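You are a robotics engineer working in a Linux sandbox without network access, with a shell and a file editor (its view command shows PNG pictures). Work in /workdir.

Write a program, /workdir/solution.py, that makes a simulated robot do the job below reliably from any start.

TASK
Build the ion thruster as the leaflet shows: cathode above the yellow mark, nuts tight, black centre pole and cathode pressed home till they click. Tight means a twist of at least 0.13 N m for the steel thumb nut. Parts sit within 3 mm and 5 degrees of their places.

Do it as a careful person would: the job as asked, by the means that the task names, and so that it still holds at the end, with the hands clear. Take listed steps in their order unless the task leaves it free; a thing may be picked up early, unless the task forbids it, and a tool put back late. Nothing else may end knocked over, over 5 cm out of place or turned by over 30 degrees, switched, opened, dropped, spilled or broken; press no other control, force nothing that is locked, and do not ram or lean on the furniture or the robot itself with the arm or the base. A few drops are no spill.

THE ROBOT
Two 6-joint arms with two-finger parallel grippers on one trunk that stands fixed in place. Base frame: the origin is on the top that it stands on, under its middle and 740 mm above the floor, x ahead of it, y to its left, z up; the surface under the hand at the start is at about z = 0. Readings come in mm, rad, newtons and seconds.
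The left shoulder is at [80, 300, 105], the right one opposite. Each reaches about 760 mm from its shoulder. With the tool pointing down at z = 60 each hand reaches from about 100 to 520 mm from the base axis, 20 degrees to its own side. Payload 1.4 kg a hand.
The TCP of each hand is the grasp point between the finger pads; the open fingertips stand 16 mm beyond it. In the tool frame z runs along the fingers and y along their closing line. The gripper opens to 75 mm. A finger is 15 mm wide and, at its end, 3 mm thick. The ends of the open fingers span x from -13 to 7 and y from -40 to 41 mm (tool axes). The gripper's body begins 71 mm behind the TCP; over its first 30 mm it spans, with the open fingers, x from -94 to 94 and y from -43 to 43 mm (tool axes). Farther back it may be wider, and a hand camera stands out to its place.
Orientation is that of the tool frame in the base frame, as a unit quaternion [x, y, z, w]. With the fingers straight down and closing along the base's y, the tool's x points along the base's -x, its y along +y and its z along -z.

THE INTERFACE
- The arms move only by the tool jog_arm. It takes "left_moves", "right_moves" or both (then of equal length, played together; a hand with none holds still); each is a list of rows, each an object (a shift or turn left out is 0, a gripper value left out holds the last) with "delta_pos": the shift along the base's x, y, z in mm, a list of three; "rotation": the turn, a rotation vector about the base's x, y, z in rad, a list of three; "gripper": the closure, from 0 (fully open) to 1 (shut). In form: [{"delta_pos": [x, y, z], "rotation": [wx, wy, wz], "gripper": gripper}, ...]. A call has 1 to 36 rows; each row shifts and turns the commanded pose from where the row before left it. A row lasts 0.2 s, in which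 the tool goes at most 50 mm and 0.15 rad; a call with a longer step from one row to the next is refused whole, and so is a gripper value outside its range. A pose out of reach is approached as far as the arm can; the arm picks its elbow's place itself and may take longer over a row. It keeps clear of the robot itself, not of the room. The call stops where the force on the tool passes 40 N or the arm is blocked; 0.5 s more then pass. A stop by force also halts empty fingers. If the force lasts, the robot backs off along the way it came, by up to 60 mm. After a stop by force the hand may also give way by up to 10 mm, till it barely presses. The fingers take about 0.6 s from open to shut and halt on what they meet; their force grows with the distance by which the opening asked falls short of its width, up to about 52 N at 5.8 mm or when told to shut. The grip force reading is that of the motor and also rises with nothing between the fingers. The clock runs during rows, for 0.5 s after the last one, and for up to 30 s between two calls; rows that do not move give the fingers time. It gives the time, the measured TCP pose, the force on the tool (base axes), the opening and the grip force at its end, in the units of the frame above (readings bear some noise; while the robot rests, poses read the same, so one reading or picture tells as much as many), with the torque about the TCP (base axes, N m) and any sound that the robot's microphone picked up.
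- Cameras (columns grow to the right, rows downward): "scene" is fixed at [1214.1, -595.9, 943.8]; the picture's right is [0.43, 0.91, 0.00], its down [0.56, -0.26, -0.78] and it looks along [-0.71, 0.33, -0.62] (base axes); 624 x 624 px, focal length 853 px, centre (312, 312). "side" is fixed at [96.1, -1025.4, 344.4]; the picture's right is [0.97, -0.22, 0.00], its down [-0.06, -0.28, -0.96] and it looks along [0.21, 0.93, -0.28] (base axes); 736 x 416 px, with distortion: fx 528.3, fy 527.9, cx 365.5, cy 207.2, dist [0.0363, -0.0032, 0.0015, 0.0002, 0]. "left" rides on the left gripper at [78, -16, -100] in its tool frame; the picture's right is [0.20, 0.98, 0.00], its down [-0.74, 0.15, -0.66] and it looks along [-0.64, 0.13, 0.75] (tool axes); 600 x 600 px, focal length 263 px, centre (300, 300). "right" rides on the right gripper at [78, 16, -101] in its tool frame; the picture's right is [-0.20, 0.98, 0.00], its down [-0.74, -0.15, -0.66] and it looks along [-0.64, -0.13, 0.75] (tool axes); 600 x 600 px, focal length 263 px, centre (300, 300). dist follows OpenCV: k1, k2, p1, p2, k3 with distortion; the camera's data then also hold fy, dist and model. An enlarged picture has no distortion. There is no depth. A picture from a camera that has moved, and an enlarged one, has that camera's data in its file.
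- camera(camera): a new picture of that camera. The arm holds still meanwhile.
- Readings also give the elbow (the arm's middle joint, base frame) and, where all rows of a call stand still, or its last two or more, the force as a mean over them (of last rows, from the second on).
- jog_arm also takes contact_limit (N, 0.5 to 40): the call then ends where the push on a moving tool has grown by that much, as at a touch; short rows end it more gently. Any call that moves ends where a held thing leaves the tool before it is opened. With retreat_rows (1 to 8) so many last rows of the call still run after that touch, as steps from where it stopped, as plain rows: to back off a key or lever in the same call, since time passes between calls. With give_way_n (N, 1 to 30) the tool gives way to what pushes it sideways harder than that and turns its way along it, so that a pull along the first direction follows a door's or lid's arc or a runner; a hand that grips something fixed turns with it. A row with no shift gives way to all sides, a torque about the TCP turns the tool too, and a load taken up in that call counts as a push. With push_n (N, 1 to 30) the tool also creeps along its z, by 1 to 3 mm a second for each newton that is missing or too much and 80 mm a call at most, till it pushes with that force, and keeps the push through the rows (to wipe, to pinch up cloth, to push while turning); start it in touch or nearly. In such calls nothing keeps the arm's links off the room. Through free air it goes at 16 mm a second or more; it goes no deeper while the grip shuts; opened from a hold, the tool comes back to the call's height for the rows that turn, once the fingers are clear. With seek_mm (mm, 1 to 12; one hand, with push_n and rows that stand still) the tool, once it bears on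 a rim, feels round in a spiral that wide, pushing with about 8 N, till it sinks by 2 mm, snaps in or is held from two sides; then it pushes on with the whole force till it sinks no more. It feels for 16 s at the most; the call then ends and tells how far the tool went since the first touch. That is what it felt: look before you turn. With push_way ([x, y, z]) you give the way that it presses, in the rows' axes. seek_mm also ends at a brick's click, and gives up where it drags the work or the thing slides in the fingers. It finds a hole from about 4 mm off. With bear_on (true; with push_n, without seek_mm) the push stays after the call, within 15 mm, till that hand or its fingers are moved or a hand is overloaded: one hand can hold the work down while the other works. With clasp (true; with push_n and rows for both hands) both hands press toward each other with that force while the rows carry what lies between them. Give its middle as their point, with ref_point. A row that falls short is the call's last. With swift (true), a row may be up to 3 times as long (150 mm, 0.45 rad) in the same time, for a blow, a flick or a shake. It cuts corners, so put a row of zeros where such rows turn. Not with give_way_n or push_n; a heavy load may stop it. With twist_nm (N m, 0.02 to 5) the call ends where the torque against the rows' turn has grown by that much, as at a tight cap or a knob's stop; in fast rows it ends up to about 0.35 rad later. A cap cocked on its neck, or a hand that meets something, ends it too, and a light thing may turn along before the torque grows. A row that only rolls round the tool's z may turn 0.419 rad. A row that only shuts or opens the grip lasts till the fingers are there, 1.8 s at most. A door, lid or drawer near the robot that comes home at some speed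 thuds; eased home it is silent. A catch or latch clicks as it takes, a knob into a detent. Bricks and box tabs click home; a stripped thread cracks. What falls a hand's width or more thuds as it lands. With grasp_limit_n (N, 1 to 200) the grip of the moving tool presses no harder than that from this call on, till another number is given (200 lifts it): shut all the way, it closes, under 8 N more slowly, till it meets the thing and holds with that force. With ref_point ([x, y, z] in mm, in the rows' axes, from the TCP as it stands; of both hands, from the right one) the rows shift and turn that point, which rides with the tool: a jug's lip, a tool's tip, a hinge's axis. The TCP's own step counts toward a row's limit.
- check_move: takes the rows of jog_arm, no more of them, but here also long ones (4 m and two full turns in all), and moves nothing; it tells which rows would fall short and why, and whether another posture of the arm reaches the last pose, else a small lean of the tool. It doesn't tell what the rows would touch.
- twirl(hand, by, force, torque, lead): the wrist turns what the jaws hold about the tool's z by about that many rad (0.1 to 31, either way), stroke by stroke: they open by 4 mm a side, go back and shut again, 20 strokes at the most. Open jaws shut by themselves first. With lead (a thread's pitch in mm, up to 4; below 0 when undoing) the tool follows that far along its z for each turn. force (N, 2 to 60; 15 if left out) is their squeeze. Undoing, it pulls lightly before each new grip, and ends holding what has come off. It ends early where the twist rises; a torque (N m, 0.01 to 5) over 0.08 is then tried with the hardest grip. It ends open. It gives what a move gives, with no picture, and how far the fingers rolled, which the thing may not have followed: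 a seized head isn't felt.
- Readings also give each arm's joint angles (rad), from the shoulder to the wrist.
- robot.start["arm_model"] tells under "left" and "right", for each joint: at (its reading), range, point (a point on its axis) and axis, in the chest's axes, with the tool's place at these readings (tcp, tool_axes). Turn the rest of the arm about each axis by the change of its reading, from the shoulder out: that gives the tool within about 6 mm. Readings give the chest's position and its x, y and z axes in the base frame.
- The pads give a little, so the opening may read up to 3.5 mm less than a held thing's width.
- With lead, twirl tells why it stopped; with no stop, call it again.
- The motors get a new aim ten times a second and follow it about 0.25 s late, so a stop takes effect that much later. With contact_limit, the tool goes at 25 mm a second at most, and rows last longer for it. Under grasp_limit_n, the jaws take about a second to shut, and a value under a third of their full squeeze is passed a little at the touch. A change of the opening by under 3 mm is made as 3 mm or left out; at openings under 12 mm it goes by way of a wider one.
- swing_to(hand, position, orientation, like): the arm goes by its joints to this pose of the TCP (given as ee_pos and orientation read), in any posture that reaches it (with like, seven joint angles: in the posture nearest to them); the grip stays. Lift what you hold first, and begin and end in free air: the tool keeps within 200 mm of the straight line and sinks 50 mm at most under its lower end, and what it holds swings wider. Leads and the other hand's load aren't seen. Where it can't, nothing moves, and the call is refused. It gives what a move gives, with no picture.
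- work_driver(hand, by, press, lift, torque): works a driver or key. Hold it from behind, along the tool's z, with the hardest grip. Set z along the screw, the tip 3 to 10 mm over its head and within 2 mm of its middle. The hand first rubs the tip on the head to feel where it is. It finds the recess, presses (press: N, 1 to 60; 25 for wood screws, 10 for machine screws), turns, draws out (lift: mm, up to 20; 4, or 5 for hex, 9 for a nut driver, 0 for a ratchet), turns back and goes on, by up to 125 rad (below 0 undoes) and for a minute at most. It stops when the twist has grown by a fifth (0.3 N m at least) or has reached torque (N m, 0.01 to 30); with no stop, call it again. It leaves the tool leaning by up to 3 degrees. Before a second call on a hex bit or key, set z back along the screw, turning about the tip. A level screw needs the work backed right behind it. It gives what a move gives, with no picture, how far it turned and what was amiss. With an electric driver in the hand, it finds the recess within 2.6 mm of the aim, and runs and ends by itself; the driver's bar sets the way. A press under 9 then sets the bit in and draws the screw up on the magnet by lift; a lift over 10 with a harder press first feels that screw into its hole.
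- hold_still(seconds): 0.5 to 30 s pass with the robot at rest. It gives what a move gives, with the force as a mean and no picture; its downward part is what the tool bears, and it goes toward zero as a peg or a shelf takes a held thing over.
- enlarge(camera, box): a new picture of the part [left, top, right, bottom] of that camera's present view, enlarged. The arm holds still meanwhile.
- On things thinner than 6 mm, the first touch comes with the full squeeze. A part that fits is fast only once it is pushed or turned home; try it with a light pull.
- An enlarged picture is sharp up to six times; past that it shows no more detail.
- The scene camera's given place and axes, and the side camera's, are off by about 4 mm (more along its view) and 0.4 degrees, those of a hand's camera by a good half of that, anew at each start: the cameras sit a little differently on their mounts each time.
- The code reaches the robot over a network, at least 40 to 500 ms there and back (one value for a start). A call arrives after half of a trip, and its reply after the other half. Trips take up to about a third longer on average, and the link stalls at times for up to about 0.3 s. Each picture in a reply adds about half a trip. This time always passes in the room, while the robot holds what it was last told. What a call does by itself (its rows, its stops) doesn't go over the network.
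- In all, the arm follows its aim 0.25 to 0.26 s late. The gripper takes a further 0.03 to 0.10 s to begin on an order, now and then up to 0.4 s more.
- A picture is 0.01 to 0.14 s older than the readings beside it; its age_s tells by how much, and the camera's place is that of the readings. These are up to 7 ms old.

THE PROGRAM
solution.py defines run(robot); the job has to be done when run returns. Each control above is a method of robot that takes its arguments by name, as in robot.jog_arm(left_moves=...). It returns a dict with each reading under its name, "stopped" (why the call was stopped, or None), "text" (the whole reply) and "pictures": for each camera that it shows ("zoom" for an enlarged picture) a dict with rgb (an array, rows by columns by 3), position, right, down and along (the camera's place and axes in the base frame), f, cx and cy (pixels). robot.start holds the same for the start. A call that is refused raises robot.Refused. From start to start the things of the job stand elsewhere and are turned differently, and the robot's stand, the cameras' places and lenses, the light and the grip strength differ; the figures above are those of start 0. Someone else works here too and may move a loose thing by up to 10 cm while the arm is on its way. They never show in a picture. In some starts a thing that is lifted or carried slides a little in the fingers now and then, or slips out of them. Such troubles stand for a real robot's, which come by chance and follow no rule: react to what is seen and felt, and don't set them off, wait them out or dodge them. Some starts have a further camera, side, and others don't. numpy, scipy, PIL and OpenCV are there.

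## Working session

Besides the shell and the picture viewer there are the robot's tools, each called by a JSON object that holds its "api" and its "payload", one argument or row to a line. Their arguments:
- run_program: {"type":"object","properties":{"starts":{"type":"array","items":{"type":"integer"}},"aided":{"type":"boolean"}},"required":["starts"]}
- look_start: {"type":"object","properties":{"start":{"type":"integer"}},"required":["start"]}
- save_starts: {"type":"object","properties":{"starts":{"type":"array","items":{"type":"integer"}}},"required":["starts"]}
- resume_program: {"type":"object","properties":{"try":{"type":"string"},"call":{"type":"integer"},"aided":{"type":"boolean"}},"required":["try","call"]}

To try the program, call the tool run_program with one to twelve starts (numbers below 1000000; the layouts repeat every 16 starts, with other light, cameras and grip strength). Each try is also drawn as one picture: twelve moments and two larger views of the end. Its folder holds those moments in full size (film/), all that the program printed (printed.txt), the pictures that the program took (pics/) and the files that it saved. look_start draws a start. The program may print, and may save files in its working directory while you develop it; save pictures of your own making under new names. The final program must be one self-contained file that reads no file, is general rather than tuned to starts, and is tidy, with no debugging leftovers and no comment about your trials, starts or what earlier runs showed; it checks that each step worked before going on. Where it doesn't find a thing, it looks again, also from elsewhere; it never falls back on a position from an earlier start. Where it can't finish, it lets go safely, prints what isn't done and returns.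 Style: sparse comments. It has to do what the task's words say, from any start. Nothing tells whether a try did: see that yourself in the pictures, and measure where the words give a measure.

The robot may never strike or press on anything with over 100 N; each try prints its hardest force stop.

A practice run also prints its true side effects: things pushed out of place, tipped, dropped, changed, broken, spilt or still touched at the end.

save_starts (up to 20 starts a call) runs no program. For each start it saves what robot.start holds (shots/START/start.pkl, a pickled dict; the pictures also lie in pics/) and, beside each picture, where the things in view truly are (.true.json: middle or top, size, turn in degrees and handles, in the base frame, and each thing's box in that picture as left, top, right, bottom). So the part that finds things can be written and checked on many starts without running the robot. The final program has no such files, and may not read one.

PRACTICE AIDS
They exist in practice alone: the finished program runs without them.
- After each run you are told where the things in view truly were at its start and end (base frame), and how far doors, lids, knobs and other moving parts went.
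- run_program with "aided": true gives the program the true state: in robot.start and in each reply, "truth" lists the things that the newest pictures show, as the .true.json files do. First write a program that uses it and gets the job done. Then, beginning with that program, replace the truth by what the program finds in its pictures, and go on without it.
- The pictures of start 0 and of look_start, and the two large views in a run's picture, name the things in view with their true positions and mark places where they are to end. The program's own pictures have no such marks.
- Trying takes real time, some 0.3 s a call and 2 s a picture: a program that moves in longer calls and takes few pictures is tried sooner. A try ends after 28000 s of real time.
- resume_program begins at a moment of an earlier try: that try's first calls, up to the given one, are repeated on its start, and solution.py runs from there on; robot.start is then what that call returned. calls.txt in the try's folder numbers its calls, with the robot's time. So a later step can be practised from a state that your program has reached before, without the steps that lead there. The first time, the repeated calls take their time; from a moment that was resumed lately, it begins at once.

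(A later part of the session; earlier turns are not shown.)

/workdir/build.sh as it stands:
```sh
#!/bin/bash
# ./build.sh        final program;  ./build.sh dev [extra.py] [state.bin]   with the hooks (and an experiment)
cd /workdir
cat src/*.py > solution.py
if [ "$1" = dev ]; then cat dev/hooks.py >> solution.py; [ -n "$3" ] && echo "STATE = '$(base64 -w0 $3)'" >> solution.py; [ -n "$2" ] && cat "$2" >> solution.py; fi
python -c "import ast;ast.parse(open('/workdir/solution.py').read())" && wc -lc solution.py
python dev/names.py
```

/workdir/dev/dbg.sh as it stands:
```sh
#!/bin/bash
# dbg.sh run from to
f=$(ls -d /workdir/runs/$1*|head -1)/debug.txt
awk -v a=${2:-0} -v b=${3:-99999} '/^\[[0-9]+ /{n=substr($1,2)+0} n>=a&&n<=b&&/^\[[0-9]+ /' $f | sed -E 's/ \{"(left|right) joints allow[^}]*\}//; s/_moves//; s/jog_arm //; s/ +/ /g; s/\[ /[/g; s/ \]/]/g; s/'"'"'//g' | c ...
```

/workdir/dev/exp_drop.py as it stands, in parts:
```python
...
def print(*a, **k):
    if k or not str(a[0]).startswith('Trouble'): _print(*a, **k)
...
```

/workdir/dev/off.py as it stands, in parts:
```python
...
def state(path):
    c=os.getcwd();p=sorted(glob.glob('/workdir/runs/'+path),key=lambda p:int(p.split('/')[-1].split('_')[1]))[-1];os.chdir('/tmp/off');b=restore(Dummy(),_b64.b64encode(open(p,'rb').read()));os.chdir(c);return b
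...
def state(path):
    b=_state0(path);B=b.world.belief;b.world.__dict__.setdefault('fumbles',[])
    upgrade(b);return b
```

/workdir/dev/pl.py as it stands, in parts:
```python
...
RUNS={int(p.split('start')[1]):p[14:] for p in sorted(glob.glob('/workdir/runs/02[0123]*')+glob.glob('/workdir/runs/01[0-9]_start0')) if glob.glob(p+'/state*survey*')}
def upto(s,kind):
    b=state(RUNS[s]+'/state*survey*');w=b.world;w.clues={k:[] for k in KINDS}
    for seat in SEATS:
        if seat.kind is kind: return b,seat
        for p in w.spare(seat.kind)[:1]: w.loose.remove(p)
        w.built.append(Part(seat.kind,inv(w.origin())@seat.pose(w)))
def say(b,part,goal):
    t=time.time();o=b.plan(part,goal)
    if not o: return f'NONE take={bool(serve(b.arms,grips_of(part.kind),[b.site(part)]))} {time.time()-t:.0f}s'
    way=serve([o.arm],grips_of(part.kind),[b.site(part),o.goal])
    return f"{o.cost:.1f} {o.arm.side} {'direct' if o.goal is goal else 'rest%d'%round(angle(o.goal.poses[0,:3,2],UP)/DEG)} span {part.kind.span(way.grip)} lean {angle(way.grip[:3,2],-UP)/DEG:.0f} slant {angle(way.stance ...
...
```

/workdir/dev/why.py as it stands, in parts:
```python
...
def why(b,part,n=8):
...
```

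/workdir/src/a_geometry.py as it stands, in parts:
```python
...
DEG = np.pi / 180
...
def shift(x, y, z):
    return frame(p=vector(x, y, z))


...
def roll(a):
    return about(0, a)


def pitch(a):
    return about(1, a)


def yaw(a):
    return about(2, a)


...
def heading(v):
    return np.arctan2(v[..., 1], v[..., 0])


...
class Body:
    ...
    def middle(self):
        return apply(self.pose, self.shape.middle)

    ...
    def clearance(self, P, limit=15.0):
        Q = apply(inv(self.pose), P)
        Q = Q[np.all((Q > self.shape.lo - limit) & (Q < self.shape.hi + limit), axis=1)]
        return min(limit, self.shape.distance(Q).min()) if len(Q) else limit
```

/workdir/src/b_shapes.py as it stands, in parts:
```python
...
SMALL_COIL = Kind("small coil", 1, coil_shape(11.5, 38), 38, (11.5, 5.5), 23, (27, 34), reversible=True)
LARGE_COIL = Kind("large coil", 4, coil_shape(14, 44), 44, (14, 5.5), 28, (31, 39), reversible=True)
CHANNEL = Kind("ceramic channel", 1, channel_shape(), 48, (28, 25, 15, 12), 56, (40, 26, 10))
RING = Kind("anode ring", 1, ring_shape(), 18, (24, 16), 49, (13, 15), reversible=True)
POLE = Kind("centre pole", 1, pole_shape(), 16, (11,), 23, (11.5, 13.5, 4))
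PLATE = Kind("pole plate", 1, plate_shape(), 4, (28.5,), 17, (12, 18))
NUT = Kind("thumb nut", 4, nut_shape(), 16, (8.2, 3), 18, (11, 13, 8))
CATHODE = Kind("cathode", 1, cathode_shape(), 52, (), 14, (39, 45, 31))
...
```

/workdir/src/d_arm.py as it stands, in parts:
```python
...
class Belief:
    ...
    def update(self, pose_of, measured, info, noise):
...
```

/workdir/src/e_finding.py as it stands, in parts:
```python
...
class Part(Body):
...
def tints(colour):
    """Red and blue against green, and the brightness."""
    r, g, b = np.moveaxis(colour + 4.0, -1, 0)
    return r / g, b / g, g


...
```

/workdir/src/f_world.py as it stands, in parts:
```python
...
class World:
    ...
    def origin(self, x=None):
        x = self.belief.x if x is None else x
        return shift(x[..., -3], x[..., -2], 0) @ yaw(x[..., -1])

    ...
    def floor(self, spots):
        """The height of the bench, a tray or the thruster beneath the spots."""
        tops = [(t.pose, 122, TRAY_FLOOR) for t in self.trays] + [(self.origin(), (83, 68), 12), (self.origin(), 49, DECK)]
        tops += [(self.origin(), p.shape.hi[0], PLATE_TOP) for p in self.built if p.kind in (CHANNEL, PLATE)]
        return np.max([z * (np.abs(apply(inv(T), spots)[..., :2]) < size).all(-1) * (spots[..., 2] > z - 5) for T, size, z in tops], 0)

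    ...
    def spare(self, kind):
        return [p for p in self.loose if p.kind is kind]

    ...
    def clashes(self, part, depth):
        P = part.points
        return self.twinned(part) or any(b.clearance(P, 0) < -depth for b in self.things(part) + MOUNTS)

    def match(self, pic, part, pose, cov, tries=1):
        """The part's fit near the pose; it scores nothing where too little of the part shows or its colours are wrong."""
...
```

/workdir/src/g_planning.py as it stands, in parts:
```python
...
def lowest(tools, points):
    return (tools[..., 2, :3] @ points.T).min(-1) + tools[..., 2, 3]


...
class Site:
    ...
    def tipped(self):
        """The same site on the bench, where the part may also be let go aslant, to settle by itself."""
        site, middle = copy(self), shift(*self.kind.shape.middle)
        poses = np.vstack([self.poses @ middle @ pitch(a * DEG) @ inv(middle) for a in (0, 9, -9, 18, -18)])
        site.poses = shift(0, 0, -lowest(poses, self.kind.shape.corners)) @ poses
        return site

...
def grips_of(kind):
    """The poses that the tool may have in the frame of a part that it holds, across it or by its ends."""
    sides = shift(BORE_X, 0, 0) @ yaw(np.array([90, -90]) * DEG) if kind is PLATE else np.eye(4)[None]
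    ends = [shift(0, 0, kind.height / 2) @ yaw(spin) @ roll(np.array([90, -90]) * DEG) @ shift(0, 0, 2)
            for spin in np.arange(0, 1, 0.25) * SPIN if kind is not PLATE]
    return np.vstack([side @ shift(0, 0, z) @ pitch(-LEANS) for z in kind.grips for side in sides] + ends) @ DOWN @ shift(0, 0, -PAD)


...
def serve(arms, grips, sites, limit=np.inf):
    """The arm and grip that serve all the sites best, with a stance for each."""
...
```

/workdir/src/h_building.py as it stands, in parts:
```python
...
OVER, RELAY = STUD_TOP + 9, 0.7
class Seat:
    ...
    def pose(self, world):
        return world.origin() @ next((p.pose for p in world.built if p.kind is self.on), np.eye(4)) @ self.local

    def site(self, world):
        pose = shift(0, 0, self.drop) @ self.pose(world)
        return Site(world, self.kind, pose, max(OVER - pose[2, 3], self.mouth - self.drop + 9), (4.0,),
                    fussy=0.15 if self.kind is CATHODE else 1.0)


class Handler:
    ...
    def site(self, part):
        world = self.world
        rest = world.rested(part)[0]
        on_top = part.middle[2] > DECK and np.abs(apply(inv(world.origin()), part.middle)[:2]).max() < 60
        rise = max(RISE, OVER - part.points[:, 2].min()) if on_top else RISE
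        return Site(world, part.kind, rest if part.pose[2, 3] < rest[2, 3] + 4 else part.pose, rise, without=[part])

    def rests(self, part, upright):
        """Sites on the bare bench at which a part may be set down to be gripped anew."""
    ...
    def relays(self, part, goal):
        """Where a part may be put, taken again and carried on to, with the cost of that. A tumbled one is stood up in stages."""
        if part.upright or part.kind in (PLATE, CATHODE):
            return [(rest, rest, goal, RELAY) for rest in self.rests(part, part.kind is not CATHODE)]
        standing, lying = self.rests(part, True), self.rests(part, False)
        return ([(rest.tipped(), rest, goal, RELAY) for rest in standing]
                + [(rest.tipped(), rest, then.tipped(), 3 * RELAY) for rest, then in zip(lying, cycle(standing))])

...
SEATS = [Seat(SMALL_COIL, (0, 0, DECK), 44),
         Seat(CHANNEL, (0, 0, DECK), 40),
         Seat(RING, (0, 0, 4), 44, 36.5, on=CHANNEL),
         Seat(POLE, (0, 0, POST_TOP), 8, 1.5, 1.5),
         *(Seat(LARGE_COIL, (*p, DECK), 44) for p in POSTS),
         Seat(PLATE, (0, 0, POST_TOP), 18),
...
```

```bash
cd /workdir/dev; ls; cat pl.py why.py; grep -n "Kind(" -A1 ../src/b_shapes.py | cut -c1-220; sed -n '/^class Kind/,/^def /p' ../src/b_shapes.py; cd ..; dev/dbg.sh 029_start29 818 833 190 | grep -v "sight_thr" | tail -32
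```

```text
R.pkl
V.pkl
V2.pkl
V3.pkl
V_centre pole.pkl
V_thumb nut.pkl
Vc.pkl
axes.pkl
ba0.py
bias.py
cast.py
cast2.py
cast3.py
cat.py
cath.py
cath2.py
cdet.py
cmp.py
coildim.py
core0.py
dbg.sh
det.py
det2.py
det3.py
det4.py
dim5.py
drop.py
drops.py
e
e1.py
e2.py
e3.py
e4.py
ed.py
err1.py
err2.py
err3.py
err4.py
exp1.py
exp2.py
exp3.py
exp4.py
exp5.py
exp_base.py
exp_drop.py
fing1.py
fing2.py
fing3.py
fixdim.py
fixdim2.py
fixdim3.py
flp.py
full.py
hooks.py
ins.py
jit.py
kin0.py
lay.py
lib.py
names.py
nutdim.py
nuts.py
off.py
ov.py
partdim.py
partdim2.py
partdim3.py
partdim4.py
pl.py
pl2.py
prof.py
self.py
show.py
sim.py
slips.py
surv.py
surv2.py
surv3.py
t.py
tr.sh
tum.py
why.py
why2.py
from off import *
import lay
RUNS={int(p.split('start')[1]):p[14:] for p in sorted(glob.glob('/workdir/runs/02[0123]*')+glob.glob('/workdir/runs/01[0-9]_start0')) if glob.glob(p+'/state*survey*')}
def upto(s,kind):
    b=state(RUNS[s]+'/state*survey*');w=b.world;w.clues={k:[] for k in KINDS}
    for seat in SEATS:
        if seat.kind is kind: return b,seat
        for p in w.spare(seat.kind)[:1]: w.loose.remove(p)
        w.built.append(Part(seat.kind,inv(w.origin())@seat.pose(w)))
def say(b,part,goal):
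    t=time.time();o=b.plan(part,goal)
    if not o: return f'NONE take={bool(serve(b.arms,grips_of(part.kind),[b.site(part)]))} {time.time()-t:.0f}s'
    way=serve([o.arm],grips_of(part.kind),[b.site(part),o.goal])
    return f"{o.cost:.1f} {o.arm.side} {'direct' if o.goal is goal else 'rest%d'%round(angle(o.goal.poses[0,:3,2],UP)/DEG)} span {part.kind.span(way.grip)} lean {angle(way.grip[:3,2],-UP)/DEG:.0f} slant {angle(way.stance.tool[:3,2],-UP)/DEG:.0f} {time.time()-t:.0f}s"
if __name__=='__main__':
    for s in sorted(RUNS):
        try: b,seat=upto(s,CATHODE)
        except Exception as e: print(s,e);continue
        for p in b.world.spare(CATHODE): print(s,p.middle,say(b,p,seat.site(b.world)))
from pl import *
def why(b,part,n=8):
    site=b.site(part);G=grips_of(part.kind);print(part.middle,'axis',part.pose[:3,2],[(getattr(o,'kind',o.shape).__dict__.get('name','?'),o.middle.round()) for o in site.obstacles if norm(o.middle-part.middle)<200])
    for arm in b.arms:
        B=site.bounds(arm,G);print(arm.side,np.isfinite(B).sum());rows=[]
        for i in np.argsort(B.ravel())[:300]:
            k,s=divmod(i,B.shape[1])
            if not np.isfinite(B[k,s]): break
            tool=site.poses[s]@G[k];q=arm.joints(tool)[None];gap=part.kind.span(G[k])+7
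            way=arm.joints(shift(0,0,np.linspace(0,30,4))@tool);arc=between([way[-1],lifted(arm,way[-1],site.height)],.07)
            c=[[clearance(arm,qq,gap,[o]) for o in site.obstacles] for qq in (q,np.vstack([way[1:],arc[1:]]))]
            rows.append((np.min(c),B[k,s],k//60,LEANS[k%60]/DEG,angle(tool[:3,2],-UP)/DEG,np.min(c,1),[site.obstacles[j].middle.round() for j in np.argmin(c,1)],q[0]))
        for r in sorted(rows,key=lambda r:-r[0])[:n]: print(*[round(x,1) if isinstance(x,float) else x for x in r])
if __name__=='__main__':
    for s in map(int,sys.argv[1:]):
        b,seat=upto(s,CATHODE);why(b,b.world.spare(CATHODE)[0],4)
98:SMALL_COIL = Kind("small coil", 1, coil_shape(11.5, 38), 38, (11.5, 5.5), 23, (27, 34), reversible=True)
99:LARGE_COIL = Kind("large coil", 4, coil_shape(14, 44), 44, (14, 5.5), 28, (31, 39), reversible=True)
100:CHANNEL = Kind("ceramic channel", 1, channel_shape(), 48, (28, 25, 15, 12), 56, (40, 26, 10))
101:RING = Kind("anode ring", 1, ring_shape(), 18, (24, 16), 49, (13, 15), reversible=True)
102:POLE = Kind("centre pole", 1, pole_shape(), 16, (11,), 23, (11.5, 13.5, 4))
103:PLATE = Kind("pole plate", 1, plate_shape(), 4, (28.5,), 17, (12, 18))
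104:NUT = Kind("thumb nut", 4, nut_shape(), 16, (8.2, 3), 18, (11, 13, 8))
105:CATHODE = Kind("cathode", 1, cathode_shape(), 52, (), 14, (39, 45, 31))
106:HOLDER = Kind("cathode holder", 1, holder_shape(), 23, (10, 5.5), 20, ())
107-KINDS = (PLATE, CHANNEL, RING, LARGE_COIL, SMALL_COIL, HOLDER, CATHODE, NUT, POLE)
class Kind:
    """circles are the radii that show on its top; it is gripped across width, at one of the heights in grips."""

    def __init__(self, name, count, shape, height, circles, width, grips, reversible=False):
        self.name, self.count, self.shape, self.height = name, count, shape, height
        self.circles, self.width, self.grips, self.reversible = circles, width, grips, reversible
        self.flip = shift(0, 0, height) @ roll(np.pi)

    def span(self, grip):
        return self.height if abs(grip[2, 1]) > 0.7 else self.width


FIXTURE, TRAY = fixture_shape(), tray_shape()
KNURL = [line(p, p + 8 * UP, 2.0) for p in circle(8.9, 7, step=2.5)[0]]
SMALL_COIL = Kind("small coil", 1, coil_shape(11.5, 38), 38, (11.5, 5.5), 23, (27, 34), reversible=True)
LARGE_COIL = Kind("large coil", 4, coil_shape(14, 44), 44, (14, 5.5), 28, (31, 39), reversible=True)
CHANNEL = Kind("ceramic channel", 1, channel_shape(), 48, (28, 25, 15, 12), 56, (40, 26, 10))
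RING = Kind("anode ring", 1, ring_shape(), 18, (24, 16), 49, (13, 15), reversible=True)
POLE = Kind("centre pole", 1, pole_shape(), 16, (11,), 23, (11.5, 13.5, 4))
PLATE = Kind("pole plate", 1, plate_shape(), 4, (28.5,), 17, (12, 18))
NUT = Kind("thumb nut", 4, nut_shape(), 16, (8.2, 3), 18, (11, 13, 8))
CATHODE = Kind("cathode", 1, cathode_shape(), 52, (), 14, (39, 45, 31))
HOLDER = Kind("cathode holder", 1, holder_shape(), 23, (10, 5.5), 20, ())
KINDS = (PLATE, CHANNEL, RING, LARGE_COIL, SMALL_COIL, HOLDER, CATHODE, NUT, POLE)

OPENING, TIP, PAD = 75.1, 16.0, 12.0
FINGER_PROFILE = ((TIP, -5, 3), (-11, -30, 7.5), (-36, -66, 18.5), (-56, -96, 36))  # z, back x, thickness


def finger_shape(side):
[828 1905s] fit inspect match cathode holder 0.99/91 [1.28 -29.26 -10.37 -0.06 -0.19 -0.] at [290.1 -457.8 3.1] f=1579
[828 1905s] fit inspect match cathode holder 0.99/90 [1.22 -29.36 -10.01 -0.68 -0.04 0.] at [290.1 -457.7 3.2] f=1579
[828 1905s] scan 1.2s + [] - []
[828 1905s] grasp left cathode@[219. -143. 24.] [9.7 0. 31.9 0. -54. 0.] opt(cost=0.35 above=[-1.07 0.45 1.63 0.57 0.57 1.] gap=28.00)
[829 1906s] {left: 1} [231.3 -136.8 165.5] F [-0.6 0.2 -0.3] M [0. 0. 0.03] gap 26.5 0.1 
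[830 1907s] {left: 6} [229.8 -141.2 60.2] F [-1. 0.9 0.8] M [0.01 -0.03 -0.01] gap 26.5 0.0 
[831 1908s] fit inspect match cathode 0.93/233 [-3.98 1.51 -0.72 5.72 -11.32 0.03] at [213. -151.2 51.3] f=1081
[831 1908s] grasp TROUBLE the cathode has moved
[831 1908s] fetch TROUBLE the cathode has moved
[831 1908s] mount TROUBLE the cathode has moved
[831 1908s] install TROUBLE the cathode has moved
[831 1908s] recover
[832 1911s] {left: 16} [232.1 -140.9 138.8] F [-1.2 1. -1.] M [-0.03 0. 0.04] gap 26.5 0.1 
[832 1911s] install seat cathode[39.5 0. 8.]
[832 1911s] mount seat cathode[39.5 0. 8.]
[832 1911s] fetch seat cathode[39.5 0. 8.]
[832 1911s] locate cathode
[832 1911s] search cathode 3
[832 1911s] locate -> [cathode@[213. -151. 26.]]
[832 1911s] plan cathode@[213. -151. 26.] site[387. -143. 92.]
[832 1911s] relays cathode@[213. -151. 26.] site[387. -143. 92.]
[832 1911s] relays -> [[site[178. -564. 8.], site[178. -564. 8.], site[387. -143. 92.], 0.70], [site[178. -36. 8.], site[178. -36. 8.], site[387. -143. 92.], 0.70], [site[226. -68. 8.], site
[832 1933s] fetch TROUBLE the cathode cant be reached
[832 1933s] mount TROUBLE the cathode cant be reached
[832 1933s] install TROUBLE the cathode cant be reached
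[832 1933s] recover
[832 1933s] install seat cathode[39.5 0. 8.]
[832 1933s] mount seat cathode[39.5 0. 8.]
[832 1933s] fetch seat cathode[39.5 0. 8.]
[832 1933s] locate cathode
[832 1933s] search cathode 10
[833 1949s] {left: 34} [184.8 476.5 165.4] F [-0.5 0.7 -0.4] M [0.02 -0.02 0.02] gap 26.5 0.1 
```

```bash
cd /workdir/dev; cat pl2.py; echo ------; cat drops.py | head -30; echo -----; cat exp_drop.py; echo ----; cat slips.py; sed -n '/^OPENING/,$p' ../src/b_shapes.py
```

```text
from pl import *
rng=np.random.default_rng(int(sys.argv[1]))
for kind in (NUT,POLE,LARGE_COIL,SMALL_COIL,CHANNEL,RING,CATHODE):
  for tilt in (90,180) if not kind.reversible and kind is not CATHODE else (90,):
    for rep in range(2):
        s=rng.choice(sorted(RUNS));b,seat=upto(s,kind);w=b.world
        part=max(w.spare(kind) or [Part(kind,shift(300,-300,0))],key=lambda p:p.score);o=w.origin()[:3,3];m0=part.middle
        for _ in range(200):
            p=m0+rng.random()*(o-m0)+rng.normal(size=3)*40;p[2]=10
            T=yaw(rng.random()*7)@pitch(tilt*DEG)@shift(*-kind.shape.middle);part.pose=shift(p[0],p[1],w.floor(p)-lowest(T,kind.shape.corners))@T
            if not w.clashes(part,.3) and all(t.clearance(part.points,0)>-.3 for t in w.trays): break
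        print(s,kind.name,tilt,part.middle.round(),say(b,part,seat.site(w)),flush=True)
------
_grasp0, _drops, _rng = Builder.grasp, {}, np.random.default_rng()
_print = print
def print(*a, **k):
    if k or not str(a[0]).startswith('Trouble'): _print(*a, **k)
def _grasp(self, arm, part, grip, stance):
    _grasp0(self, arm, part, grip, stance)
    n = _drops.get(self.done, 0)
    chance = {NUT: .4, POLE: .6, CATHODE: .4, LARGE_COIL: .15, PLATE: .15}.get(part.kind, .3) if n == 0 else 0.4 * (n == 1 and not part.upright and not part.kind.reversible and part.kind is not CATHODE)
    _drops[self.done] = 9
    if _rng.random() > chance: return
    _drops[self.done] = n + 1
    o = self.world.origin()[:3, 3]; spot = part.middle + (o - part.middle) * _rng.random() * 0.5
    lean = 0 if part.kind in (PLATE, CATHODE) else 75
    tools = np.array([shift(*spot[:2], 125) @ yaw(heading(spot - arm.base[:3, 3]) + t) @ pitch(a * DEG) @ DOWN for a in range(-lean, lean + 1, 5) for t in (_rng.uniform(-1, 1),)])
    Q = arm.joints(tools); ok = arm.margin(Q) > .05
    if ok.any(): self.travel(arm, Q[ok][np.argmin((tools[ok] @ arm.hold)[:, 2, 2])])
    part.pose = arm.tool @ arm.hold; note('DROP', _show(part), 'tilt', round(angle(part.pose[:3, 2], UP) / DEG))
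    arm.open(OPENING)
    raise Lost(part, 'slipped out of the fingers')
Builder.grasp = _grasp
-----
_grasp0, _drops, _rng = Builder.grasp, {}, np.random.default_rng()
_print = print
def print(*a, **k):
    if k or not str(a[0]).startswith('Trouble'): _print(*a, **k)
def _grasp(self, arm, part, grip, stance):
    _grasp0(self, arm, part, grip, stance)
    n = _drops.get(self.done, 0)
    chance = {NUT: .4, POLE: .6, CATHODE: .4, LARGE_COIL: .15, PLATE: .15}.get(part.kind, .3) if n == 0 else 0.4 * (n == 1 and not part.upright and not part.kind.reversible and part.kind is not CATHODE)
    _drops[self.done] = 9
    if _rng.random() > chance: return
    _drops[self.done] = n + 1
    o = self.world.origin()[:3, 3]; spot = part.middle + (o - part.middle) * _rng.random() * 0.5
    lean = 0 if part.kind in (PLATE, CATHODE) else 75
    tools = np.array([shift(*spot[:2], 125) @ yaw(heading(spot - arm.base[:3, 3]) + t) @ pitch(a * DEG) @ DOWN for a in range(-lean, lean + 1, 5) for t in (_rng.uniform(-1, 1),)])
    Q = arm.joints(tools); ok = arm.margin(Q) > .05
    if ok.any(): self.travel(arm, Q[ok][np.argmin((tools[ok] @ arm.hold)[:, 2, 2])])
    part.pose = arm.tool @ arm.hold; note('DROP', _show(part), 'tilt', round(angle(part.pose[:3, 2], UP) / DEG))
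    arm.open(OPENING)
    raise Lost(part, 'slipped out of the fingers')
Builder.grasp = _grasp
def run(robot):
    try:
        if STATE: b = restore(robot, STATE); b.refused = robot.Refused; upgrade(b)
        else:
            b = Builder(Recorder(robot)); b.done = 0; b.survey(); save(b, 'survey')
        for seat in SEATS[b.done:]:
            if not b.persist(b.install, seat): break
            b.done += 1
            save(b, f's{b.done}')
        print('DONE' if b.done == 14 else 'FAILED', b.persist(b.withdraw))
    except Exception:
        note(_tb.format_exc()); print(_tb.format_exc()[-200:])
----
import glob,re,sys
for d in sorted(glob.glob(f'/workdir/runs/{sys.argv[1]}*/debug.txt')):
    L=open(d).read().split('\n')
    for i,l in enumerate(L):
        m=re.search(r'\] mount TROUBLE the (.*) (slipped|is not where)',l)
        if m:
            j=max(k for k in range(i) if 'jog_arm' in L[k]);pos=re.search(r'\} (\[.*?\])',L[j])[1]
            n=int(l[1:].split()[0]);g=next((x for x in L[i:] if '] grasp' in x and m[1]+'@' in x),'')
            f=next((x for x in L[i:] if re.search(r"(tile .*|scan .*\+ \[[^-]*)'"+m[1],x)),'')
            print(d.split('/')[-2],n,m[1],m[2],re.sub(' +',' ',pos),'->',f[:6],re.sub(' +',' ',(re.search(m[1]+r"@[^']*",f) or [''])[0]).split('@')[-1])
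OPENING, TIP, PAD = 75.1, 16.0, 12.0
FINGER_PROFILE = ((TIP, -5, 3), (-11, -30, 7.5), (-36, -66, 18.5), (-56, -96, 36))  # z, back x, thickness


def finger_shape(side):
    corners = [[(x, side * y, z) for x in (6.3, back) for y in (0, thick)] for z, back, thick in FINGER_PROFILE]
    return Shape([Hull(a + b) for a, b in zip(corners, corners[1:])] + [box(-92, 7, 0, side * 38, -72, -56)])


FINGERS = {side: finger_shape(side) for side in (1, -1)}
PALM = Shape([box(-94, 7, -50, 50, -84, -60), box(-76, -12, -32, 32, -200, -80)], grid=7)
CAMERA = Shape([box(-12, 70, -12, 12, -112, -88), box(62, 104, -36, 36, -122, -80)], grid=7)


def gripper(tool, gap):
    return [Body(FINGERS[s], tool @ shift(0, s * gap / 2, 0)) for s in (1, -1)] + [Body(PALM, tool)]


def finger_outline(gap, eye):
    """The sharp edges of the fingers that a hand camera at eye has against the background."""
    edges = []
    for s in (1, -1):
        ends = [((5.59, 3.18, 14), (5.77, 6.11, -3)), ((6.13, 8.77, -15), (6.25, 17.06, -35)), ((5.5, 0.5, TIP), (5.5, 2.5, TIP))]
        if s * eye[1] < gap / 2 - 3:
            ends += [((-8.99, -0.11, 12), (-29.5, 0.71, -11)), ((3.5, 0.1, TIP), (-3.5, 0.1, TIP))]
        edges += [line(*((x, s * (gap / 2 + w), z) for x, w, z in pair), 0.7) for pair in ends]
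    return Shape([Cylinder(1, -90, -89)], edges)
```

```bash
cd /workdir/dev; python slips.py 0 | grep slipped | grep -vE "^0(0|10|11)" | cut -c1-130 | awk '{k=substr($1,5) $3 $4; if(!(k in s)){s[k]=1; print}}'; cat > t.py <<'EOF'
from why import *
b=state('029_start29/state_778*');w=b.world;part=w.spare(CATHODE)[0];part.pose=shift(213,-148,52)@roll(np.pi)
why(b,part,5)
goal=SEATS[-1].site(w);G=grips_of(CATHODE);start=b.site(part)
for put,take,onward,toll in b.relays(part,goal):
    s=serve(b.arms,G,[take,onward]);f=serve(b.arms,G,[start,put]);f2=serve(b.arms,G,[start,put.tipped()])
    print(put.poses[0,:3,3].round(),round(heading(put.poses[0,:3,2])/DEG),s and round(s.cost,1),f and round(f.cost,1),f2 and round(f2.cost,1))
EOF
python t.py
```

```text
019_start0 655 cathode slipped [ 292.1 -568.4 78.9] -> [746 1 [ 276. -550. 8.] 0.90
020_start3 125 small coil slipped [165.9 -19.6 156. ] -> [132 2 [79. 9. 18.] 0.81
020_start3 333 large coil slipped [455. 151.8 169.9] ->  
021_start11 102 ceramic channel slipped [ 223.6 -407.8 85.1] -> [106 2 [ 225. -414. 27.] 0.99
021_start12 140 anode ring slipped [ 271.6 -469.6 139.2] -> [144 3 [ 270. -476. 11.] 0.92
021_start15 150 centre pole slipped [ 209.8 -353.8 133.3] ->  
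021_start4 312 pole plate slipped [ 368.9 -521.4 58. ] -> [320 6 [ 384. -492. 16.] 0.97
021_start7 90 small coil slipped [427.5 213.9 64.1] -> [95 20 [428. 212. 25.] 0.77
021_start9 85 small coil slipped [281.1 262. 132.8] -> [91 21 [282. 248. 25.] 0.80
023_start0 273 large coil slipped [380.7 -60.5 114.2] ->  
023_start11 165 centre pole slipped [ 195.5 -482. 59.4] -> [170 3 [ 192. -491. 11.] 0.68
023_start12 164 centre pole slipped [ 241.9 -475.2 145.5] ->  
023_start4 230 large coil slipped [471.8 15.5 161.1] -> [241 4 [476. 35. 26.] 0.80
025_start1 378 thumb nut slipped [245.3 -45.7 209.8] -> [387 9 [235. -19. 13.] 0.86 tilt 61
025_start11 107 small coil slipped [389.9 59.2 158.1] -> [114 2 [400. 74. 23.] 0.86
025_start13 115 small coil slipped [401.2 135.7 221.8] -> [122 3 [390. 138. 15.] 0.85 tilt 90
025_start13 233 centre pole slipped [ 286.7 -332.7 225.9] -> [242 6 [ 401. -306. 13.] 0.83 tilt 89
025_start15 88 small coil slipped [375.5 23.9 218. ] -> [97 24 [362. 4. 15.] 0.84 tilt 90
025_start15 270 ceramic channel slipped [ 232.9 -274.6 88.9] -> [278 6 [ 234. -277. 28.] 0.93
025_start15 404 large coil slipped [431.7 26.8 76.4] -> [412 1 [430. 28. 25.] 0.86
025_start15 566 thumb nut slipped [290.7 -9. 238.4] -> [628 1 [ 305. -105. 18.] 0.81 tilt 53
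025_start2 163 centre pole slipped [ 361.5 -545.9 218.2] -> [168 3 [ 344. -488. 11.] 1.00
025_start2 327 pole plate slipped [ 500.6 -625.5 60.9] -> [333 7 [ 495. -589. 17.] 1.00
025_start3 213 ceramic channel slipped [ 229. -221.3 202.8] -> [219 5 [ 217. -218. 32.] 0.91 tilt 90
025_start4 100 small coil slipped [376.8 -25.8 218.4] -> [115 2 [ 256. -190. 11.] 0.87 tilt 90
025_start6 150 small coil slipped [358.7 -48.7 198.1] -> [158 3 [283. -79. 22.] 0.88 tilt 90
025_start6 238 anode ring slipped [ 361.7 -246. 203.6] -> [244 5 [ 314. -275. 8.] 0.89
025_start6 279 centre pole slipped [ 287.2 -381.8 200.1] -> [308 7 [ 117. -440. 6.] 0.80
025_start6 609 thumb nut slipped [329.7 -95.6 218.6] -> [619 1 [318. -82. 20.] 0.75 tilt 89
025_start8 159 small coil slipped [305.6 109.3 208.5] -> [165 4 [318. 28. 22.] 0.89 tilt 90
025_start8 367 large coil slipped [346.9 127.7 223.9] -> [373 1 [275. 156. 17.] 0.83 tilt 90
025_start9 227 large coil slipped [322. 34.2 213.6] -> [234 4 [368. 62. 13.] 0.84 tilt 90
026_start21 243 large coil slipped [389. 204.9 136.4] -> [249 6 [393. 204. 26.] 0.79
026_start27 643 cathode slipped [ 370.7 -509.6 136.6] -> [649 1 [ 320. -531. 12.] 0.94 tilt 91
029_start29 348 large coil slipped [231.6 -45. 162. ] -> [355 7 [259. 133. 13.] 0.85 tilt 89
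029_start29 791 cathode slipped [ 241. -169.8 99.7] -> [799 1 [ 213. -148. 26.] 0.86 tilt 180
029_start31 699 cathode slipped [249.1 -74.8 119.3] -> [708 1 [ 190. -126. 7.] 0.93 tilt 93
029_start39 292 large coil slipped [433.4 281.3 161. ] -> [297 5 [447. 293. 26.] 0.81
[ 213. -148.   26.] axis [ 0. -0. -1.] [('?', array([ 386., -103.,   53.]))]
right 959
10.0 0.3 2 180.0 0.0 [10. 10.] [array([ 386., -103.,   53.]), array([ 386., -103.,   53.])] [ 0.71  0.06  2.14  0.99 -0.04  0.01]
10.0 0.3 2 180.0 0.0 [10. 10.] [array([ 386., -103.,   53.]), array([ 386., -103.,   53.])] [ 0.74  0.06  2.14  0.99 -0.04 -0.13]
10.0 0.3 2 180.0 0.0 [10. 10.] [array([ 386., -103.,   53.]), array([ 386., -103.,   53.])] [ 0.68  0.06  2.15  0.99 -0.04  0.16]
10.0 0.3 2 180.0 0.0 [10. 10.] [array([ 386., -103.,   53.]), array([ 386., -103.,   53.])] [ 0.77  0.06  2.15  0.99 -0.04 -0.28]
10.0 0.3 2 180.0 0.0 [10. 10.] [array([ 386., -103.,   53.]), array([ 386., -103.,   53.])] [ 0.66  0.05  2.15  0.99 -0.04  0.31]
left 462
10.0 0.3 2 -162.0 18.0 [10. 10.] [array([ 386., -103.,   53.]), array([ 386., -103.,   53.])] [-1.23  0.69  1.22  0.9  -0.    0.04]
10.0 0.4 2 -162.0 18.0 [10. 10.] [array([ 386., -103.,   53.]), array([ 386., -103.,   53.])] [-1.24  0.69  1.22  0.91 -0.06 -0.13]
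10.0 0.4 2 -162.0 18.0 [10. 10.] [array([ 386., -103.,   53.]), array([ 386., -103.,   53.])] [-1.23  0.69  1.22  0.9   0.06  0.21]
10.0 0.4 2 -156.0 24.0 [10. 10.] [array([ 386., -103.,   53.]), array([ 386., -103.,   53.])] [-1.24  0.58  1.42  0.7  -0.    0.04]
10.0 0.4 2 -162.0 18.0 [10. 10.] [array([ 386., -103.,   53.]), array([ 386., -103.,   53.])] [-1.24  0.7   1.2   0.93 -0.11 -0.3 ]
[ 178. -564.    8.] 0 3.1 None 1.5
[226. -68.   8.] 0 None None 1.3
[ 130. -580.    8.] 0 2.2 None 1.4
[178. -52.   8.] 0 3.8 None 1.3
[ 186. -582.    8.] 45 2.3 None 1.3
[234. -86.   8.] 45 3.1 None 1.4
[ 138. -598.    8.] 45 2.2 None 1.3
[186. -70.   8.] 45 2.2 None 1.4
[ 204. -590.    8.] 90 2.2 None 2.0
[252. -94.   8.] 90 3.0 None 1.5
[ 156. -606.    8.] 90 2.2 None 2.3
[204. -78.   8.] 90 3.0 None 1.5
[ 222. -582.    8.] 135 2.2 None None
[270. -86.   8.] 135 2.2 None None
[ 174. -598.    8.] 135 2.2 None 2.2
[222. -70.   8.] 135 2.1 None 1.4
[ 230. -564.    8.] 180 2.3 None 1.4
[278. -68.   8.] 180 2.3 None None
[ 182. -580.    8.] 180 2.2 None 1.3
[230. -52.   8.] 180 2.3 None 1.3
[ 222. -546.    8.] -135 2.1 None 1.4
[270. -50.   8.] -135 2.2 None 1.7
[ 174. -562.    8.] -135 2.3 None 1.4
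[222. -34.   8.] -135 2.2 None 1.3
[ 204. -538.    8.] -90 3.7 None 1.5
[252. -42.   8.] -90 2.3 None 1.7
[ 156. -554.    8.] -90 3.7 None 1.4
[204. -26.   8.] -90 2.2 None 1.8
[ 186. -546.    8.] -45 3.7 None 1.4
[234. -50.   8.] -45 6.2 None 1.3
[ 138. -562.    8.] -45 3.7 None 1.5
[186. -34.   8.] -45 2.4 None 1.3
```

```bash
cd /workdir; dev/e <<'EOF'
sub('h_building','''        if part.upright or part.kind in (PLATE, CATHODE):
            return [(rest, rest, goal, RELAY) for rest in self.rests(part, part.kind is not CATHODE)]
        standing, lying = self.rests(part, True), self.rests(part, False)
        return ([(rest.tipped(), rest, goal, RELAY) for rest in standing]
                + [(rest.tipped(), rest, then.tipped(), 3 * RELAY) for rest, then in zip(lying, cycle(standing))])''','''        usual = self.rests(part, part.kind is not CATHODE)
        if part.upright or all(abs(rest.poses[0, 2, 2] - part.pose[2, 2]) < 0.2 for rest in usual):
            return [(rest, rest, goal, RELAY) for rest in usual]
        return ([(rest.tipped(), rest, goal, RELAY) for rest in usual]
                + [(rest.tipped(), rest, then.tipped(), 3 * RELAY) for rest, then in zip(self.rests(part, False), cycle(usual))])''')
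EOF
cd dev; cat > t.py <<'EOF'
from why import *
b=state('029_start29/state_778*');w=b.world;part=w.spare(CATHODE)[0];goal=SEATS[-1].site(w);print(say(b,part,goal));part.pose=shift(213,-148,52)@roll(np.pi)
print(say(b,part,goal))
EOF
python t.py
```

```text
2.9 right direct span 14 lean 78 slant 15 10s
4.2 right rest92 span 14 lean 138 slant 42 106s
```

{"api": "save_starts", "payload": {
  "starts": [1020,1021,1022,1023,1024,1025,1026,1027,1028,1029,1030,1031,1032,1033,1034,1035,1036,1037,1038,1039]
}}

```text
shots/1020: start.pkl, pics/000_scene.true.json, pics/000_right.true.json, pics/000_left.true.json, pics/000_side.true.json
shots/1021: start.pkl, pics/000_scene.true.json, pics/000_right.true.json, pics/000_left.true.json, pics/000_side.true.json
shots/1022: start.pkl, pics/000_scene.true.json, pics/000_right.true.json, pics/000_left.true.json, pics/000_side.true.json
shots/1023: start.pkl, pics/000_scene.true.json, pics/000_right.true.json, pics/000_left.true.json, pics/000_side.true.json
shots/1024: start.pkl, pics/000_scene.true.json, pics/000_right.true.json, pics/000_left.true.json, pics/000_side.true.json
shots/1025: start.pkl, pics/000_scene.true.json, pics/000_right.true.json, pics/000_left.true.json, pics/000_side.true.json
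shots/1026: start.pkl, pics/000_scene.true.json, pics/000_right.true.json, pics/000_left.true.json, pics/000_side.true.json
shots/1027: start.pkl, pics/000_scene.true.json, pics/000_right.true.json, pics/000_left.true.json, pics/000_side.true.json
shots/1028: start.pkl, pics/000_scene.true.json, pics/000_right.true.json, pics/000_left.true.json, pics/000_side.true.json
shots/1029: start.pkl, pics/000_scene.true.json, pics/000_right.true.json, pics/000_left.true.json, pics/000_side.true.json
shots/1030: start.pkl, pics/000_scene.true.json, pics/000_right.true.json, pics/000_left.true.json, pics/000_side.true.json
shots/1031: start.pkl, pics/000_scene.true.json, pics/000_right.true.json, pics/000_left.true.json, pics/000_side.true.json
shots/1032: start.pkl, pics/000_scene.true.json, pics/000_right.true.json, pics/000_left.true.json, pics/000_side.true.json
shots/1033: start.pkl, pics/000_scene.true.json, pics/000_right.true.json, pics/000_left.true.json, pics/000_side.true.json
shots/1034: start.pkl, pics/000_scene.true.json, pics/000_right.true.json, pics/000_left.true.json, pics/000_side.true.json
shots/1035: start.pkl, pics/000_scene.true.json, pics/000_right.true.json, pics/000_left.true.json, pics/000_side.true.json
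shots/1036: start.pkl, pics/000_scene.true.json, pics/000_right.true.json, pics/000_left.true.json, pics/000_side.true.json
shots/1037: start.pkl, pics/000_scene.true.json, pics/000_right.true.json, pics/000_left.true.json, pics/000_side.true.json
shots/1038: start.pkl, pics/000_scene.true.json, pics/000_right.true.json, pics/000_left.true.json, pics/000_side.true.json
shots/1039: start.pkl, pics/000_scene.true.json, pics/000_right.true.json, pics/000_left.true.json, pics/000_side.true.json
```

{"api": "save_starts", "payload": {
  "starts": [1040,1041,1042,1043,1044,1045,1046,1047,1048,1049,1050,1051,1052,1053,1054,1055,1056,1057,1058,1059]
}}

```text
shots/1040: start.pkl, pics/000_scene.true.json, pics/000_right.true.json, pics/000_left.true.json, pics/000_side.true.json
shots/1041: start.pkl, pics/000_scene.true.json, pics/000_right.true.json, pics/000_left.true.json, pics/000_side.true.json
shots/1042: start.pkl, pics/000_scene.true.json, pics/000_right.true.json, pics/000_left.true.json, pics/000_side.true.json
shots/1043: start.pkl, pics/000_scene.true.json, pics/000_right.true.json, pics/000_left.true.json, pics/000_side.true.json
shots/1044: start.pkl, pics/000_scene.true.json, pics/000_right.true.json, pics/000_left.true.json, pics/000_side.true.json
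shots/1045: start.pkl, pics/000_scene.true.json, pics/000_right.true.json, pics/000_left.true.json, pics/000_side.true.json
shots/1046: start.pkl, pics/000_scene.true.json, pics/000_right.true.json, pics/000_left.true.json, pics/000_side.true.json
shots/1047: start.pkl, pics/000_scene.true.json, pics/000_right.true.json, pics/000_left.true.json, pics/000_side.true.json
shots/1048: start.pkl, pics/000_scene.true.json, pics/000_right.true.json, pics/000_left.true.json, pics/000_side.true.json
shots/1049: start.pkl, pics/000_scene.true.json, pics/000_right.true.json, pics/000_left.true.json, pics/000_side.true.json
shots/1050: start.pkl, pics/000_scene.true.json, pics/000_right.true.json, pics/000_left.true.json, pics/000_side.true.json
shots/1051: start.pkl, pics/000_scene.true.json, pics/000_right.true.json, pics/000_left.true.json, pics/000_side.true.json
shots/1052: start.pkl, pics/000_scene.true.json, pics/000_right.true.json, pics/000_left.true.json, pics/000_side.true.json
shots/1053: start.pkl, pics/000_scene.true.json, pics/000_right.true.json, pics/000_left.true.json, pics/000_side.true.json
shots/1054: start.pkl, pics/000_scene.true.json, pics/000_right.true.json, pics/000_left.true.json, pics/000_side.true.json
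shots/1055: start.pkl, pics/000_scene.true.json, pics/000_right.true.json, pics/000_left.true.json, pics/000_side.true.json
shots/1056: start.pkl, pics/000_scene.true.json, pics/000_right.true.json, pics/000_left.true.json, pics/000_side.true.json
shots/1057: start.pkl, pics/000_scene.true.json, pics/000_right.true.json, pics/000_left.true.json, pics/000_side.true.json
shots/1058: start.pkl, pics/000_scene.true.json, pics/000_right.true.json, pics/000_left.true.json, pics/000_side.true.json
shots/1059: start.pkl, pics/000_scene.true.json, pics/000_right.true.json, pics/000_left.true.json, pics/000_side.true.json
```

{"api": "save_starts", "payload": {
  "starts": [1060,1061,1062,1063,1064,1065,1066,1067,1068,1069,1070,1071,1072,1073,1074,1075,1076,1077,1078,1079]
}}

```text
shots/1060: start.pkl, pics/000_scene.true.json, pics/000_right.true.json, pics/000_left.true.json, pics/000_side.true.json
shots/1061: start.pkl, pics/000_scene.true.json, pics/000_right.true.json, pics/000_left.true.json, pics/000_side.true.json
shots/1062: start.pkl, pics/000_scene.true.json, pics/000_right.true.json, pics/000_left.true.json, pics/000_side.true.json
shots/1063: start.pkl, pics/000_scene.true.json, pics/000_right.true.json, pics/000_left.true.json, pics/000_side.true.json
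shots/1064: start.pkl, pics/000_scene.true.json, pics/000_right.true.json, pics/000_left.true.json, pics/000_side.true.json
shots/1065: start.pkl, pics/000_scene.true.json, pics/000_right.true.json, pics/000_left.true.json, pics/000_side.true.json
shots/1066: start.pkl, pics/000_scene.true.json, pics/000_right.true.json, pics/000_left.true.json, pics/000_side.true.json
shots/1067: start.pkl, pics/000_scene.true.json, pics/000_right.true.json, pics/000_left.true.json, pics/000_side.true.json
shots/1068: start.pkl, pics/000_scene.true.json, pics/000_right.true.json, pics/000_left.true.json, pics/000_side.true.json
shots/1069: start.pkl, pics/000_scene.true.json, pics/000_right.true.json, pics/000_left.true.json, pics/000_side.true.json
shots/1070: start.pkl, pics/000_scene.true.json, pics/000_right.true.json, pics/000_left.true.json, pics/000_side.true.json
shots/1071: start.pkl, pics/000_scene.true.json, pics/000_right.true.json, pics/000_left.true.json, pics/000_side.true.json
shots/1072: start.pkl, pics/000_scene.true.json, pics/000_right.true.json, pics/000_left.true.json, pics/000_side.true.json
shots/1073: start.pkl, pics/000_scene.true.json, pics/000_right.true.json, pics/000_left.true.json, pics/000_side.true.json
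shots/1074: start.pkl, pics/000_scene.true.json, pics/000_right.true.json, pics/000_left.true.json, pics/000_side.true.json
shots/1075: start.pkl, pics/000_scene.true.json, pics/000_right.true.json, pics/000_left.true.json, pics/000_side.true.json
shots/1076: start.pkl, pics/000_scene.true.json, pics/000_right.true.json, pics/000_left.true.json, pics/000_side.true.json
shots/1077: start.pkl, pics/000_scene.true.json, pics/000_right.true.json, pics/000_left.true.json, pics/000_side.true.json
shots/1078: start.pkl, pics/000_scene.true.json, pics/000_right.true.json, pics/000_left.true.json, pics/000_side.true.json
shots/1079: start.pkl, pics/000_scene.true.json, pics/000_right.true.json, pics/000_left.true.json, pics/000_side.true.json
```

```bash
cd /workdir/dev; cat > cast4.py <<'EOF'
from lib import *
import os
rows=[]
src={}
for d in sorted(os.listdir('/workdir/runs')):
    m=re.match(r'(\d+)_start(\d+)$',d)
    if m and os.path.exists(f'/workdir/runs/{d}/pics/000_scene.png'): src[int(m[2])]=f'/workdir/runs/{d}'
for s in range(1000,1080): src[s]=f'/workdir/shots/{s}'
for s,d in sorted(src.items()):
    for side in ('left','right'):
        im=cv2.imread(f'{d}/pics/000_{side}.png')[...,::-1].astype(np.float32)
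        soft=cv2.GaussianBlur(im,(0,0),.8)
        body=im[540:590,270:330].reshape(-1,3).mean(0)
        red,blue,light=tints(cv2.GaussianBlur(im,(0,0),2)*body[1]/body)
        g=cv2.erode(((red<0.75)&(blue>0.9)&(blue<1.15)&(light>50)).astype(np.uint8),np.ones((9,9)))>0
        noise=np.std((im-soft)[g][:,1])
        G=lambda I:np.hypot(cv2.Sobel(I,5,1,0),cv2.Sobel(I,5,0,1))
        a,b=G(im[...,1]),G(cv2.GaussianBlur(im[...,1],(0,0),1.5));m=b>np.percentile(b,99.5)
        rows.append((s,side=='right',body[0]/body[1],body[2]/body[1],np.median(light[g]),body[1],noise,np.median(a[m]/b[m]),(im.min(2)>250).mean()))
R=np.array(rows)
for j,n in enumerate(['red','blue','mat','body','noise','sharp','sat'],2):
    o=np.argsort(R[:,j]);f=lambda i:f"{int(R[i,0])}{'lr'[int(R[i,1])]}:{R[i,j]:.2f}"
    print(n,*map(f,o[:5]),'| med',np.median(R[:,j]).round(2),'|',*map(f,o[-5:]))
EOF
python cast4.py
```

```text
red 1005l:0.86 1038r:0.89 1016r:0.90 24r:0.91 10r:0.91 | med 1.0 | 0l:1.09 32l:1.09 14r:1.11 36l:1.20 1041l:1.25
blue 36l:0.86 1041l:0.87 1078r:0.90 14l:0.91 35r:0.91 | med 0.98 | 30r:1.08 1016r:1.08 1037r:1.08 1011l:1.09 1033r:1.10
mat 17l:106.17 1075r:117.98 1074l:119.37 1067r:123.89 1010l:124.46 | med 159.7 | 10l:204.01 1012l:208.60 23l:213.90 1036l:221.82 1066l:238.52
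body 1006r:29.51 1075r:29.65 1033r:31.10 20r:31.24 1039r:31.54 | med 46.84 | 1078l:69.96 1038l:70.61 10l:70.78 1036l:74.62 1066l:87.63
noise 1073l:0.43 1009l:0.43 6r:0.44 1020l:0.44 1075r:0.44 | med 0.77 | 34r:1.58 1011l:1.58 8r:1.58 4l:1.60 1043r:1.73
sharp 1020l:1.48 1075r:1.51 13r:1.53 1008r:1.54 1048r:1.55 | med 1.88 | 1050l:2.26 1039r:2.27 1032l:2.29 1045r:2.34 17l:2.36
sat 0r:0.00 1l:0.00 1r:0.00 2r:0.00 3r:0.00 | med 0.0 | 1057l:0.05 10r:0.05 1011r:0.06 1066l:0.08 1036l:0.12
```

```bash
cd /workdir; ./build.sh dev dev/full.py; cd dev; cat > mc.py <<'EOF'
from pl import *
import pl
RUNS.clear();RUNS.update({int(p.split('start')[1]):p[14:] for p in sorted(glob.glob('/workdir/runs/02[69]*')) if glob.glob(p+'/state*survey*') and 'start36' not in p})
def case(seed):
    rng=np.random.default_rng(seed)
    kind=[SMALL_COIL,SMALL_COIL,CHANNEL,RING,POLE,POLE,LARGE_COIL,LARGE_COIL,LARGE_COIL,NUT,NUT,CATHODE,CATHODE][rng.integers(13)]
    tilt={CHANNEL:[0,90],RING:[0],POLE:[0,90,180],NUT:[0,70,180],CATHODE:[92]}.get(kind,[0,90,90,90]);tilt=rng.choice(tilt)
    s=rng.choice(sorted(RUNS));b,seat=upto(s,kind);w=b.world
    sp=w.spare(kind) or [Part(kind,shift(300,-300,0))];part=sp[rng.integers(len(sp))];o=w.origin()[:3,3];m0=part.middle
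    for other in sp:
        if other is not part and rng.random()<.5: w.loose.remove(other)
    def put(p,a):
        T=yaw(a)@pitch(tilt*DEG)@shift(*-kind.shape.middle);part.pose=shift(p[0],p[1],z-lowest(T,kind.shape.corners))@T
        return not w.clashes(part,.3) and all(t.clearance(part.points,0)>-.3 for t in w.trays)
    for _ in range(300):
        p=m0+rng.random()*(o-m0)+rng.normal(size=3)*25;p[2]=10;z=w.floor(p);a=rng.random()*7
        if put(p,a): break
    h=a+np.pi/2+rng.normal()*.4;d=np.array([np.cos(h),np.sin(h),0])
    for _ in range(int(rng.exponential(80 if 45<tilt<135 else 15)/2)):
        if not put(p+2*d,a): break
        p=p+2*d
    put(p,a)
    return s,b,seat,part,tilt
if __name__=='__main__':
    for seed in range(int(sys.argv[1]),int(sys.argv[2])):
        s,b,seat,part,tilt=case(seed)
        print(seed,s,part.kind.name,tilt,part.middle.round(),say(b,part,seat.site(b.world)),flush=True)
EOF
OMP_NUM_THREADS=1 nohup nice python mc.py 0 200 > /tmp/mc0.txt 2>&1 &
sleep 45; cat /tmp/mc0.txt
```

```text
  2136 102596 solution.py
unused local add {'votes'}
unused local __init__ {'limit'}
0 30 cathode 92 [ 222. -136.    8.] 3.1 right direct span 14 lean 66 slant 26 14s
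1 33 large coil 90 [314. 107.  18.] 1.7 right rest0 span 28 lean 48 slant 42 3s
2 18 thumb nut 0 [ 315. -222.   20.] 0.3 right direct span 18 lean 0 slant 0 1s
3 20 thumb nut 0 [254. -29.   8.] 0.1 right direct span 18 lean 6 slant 6 0s
```

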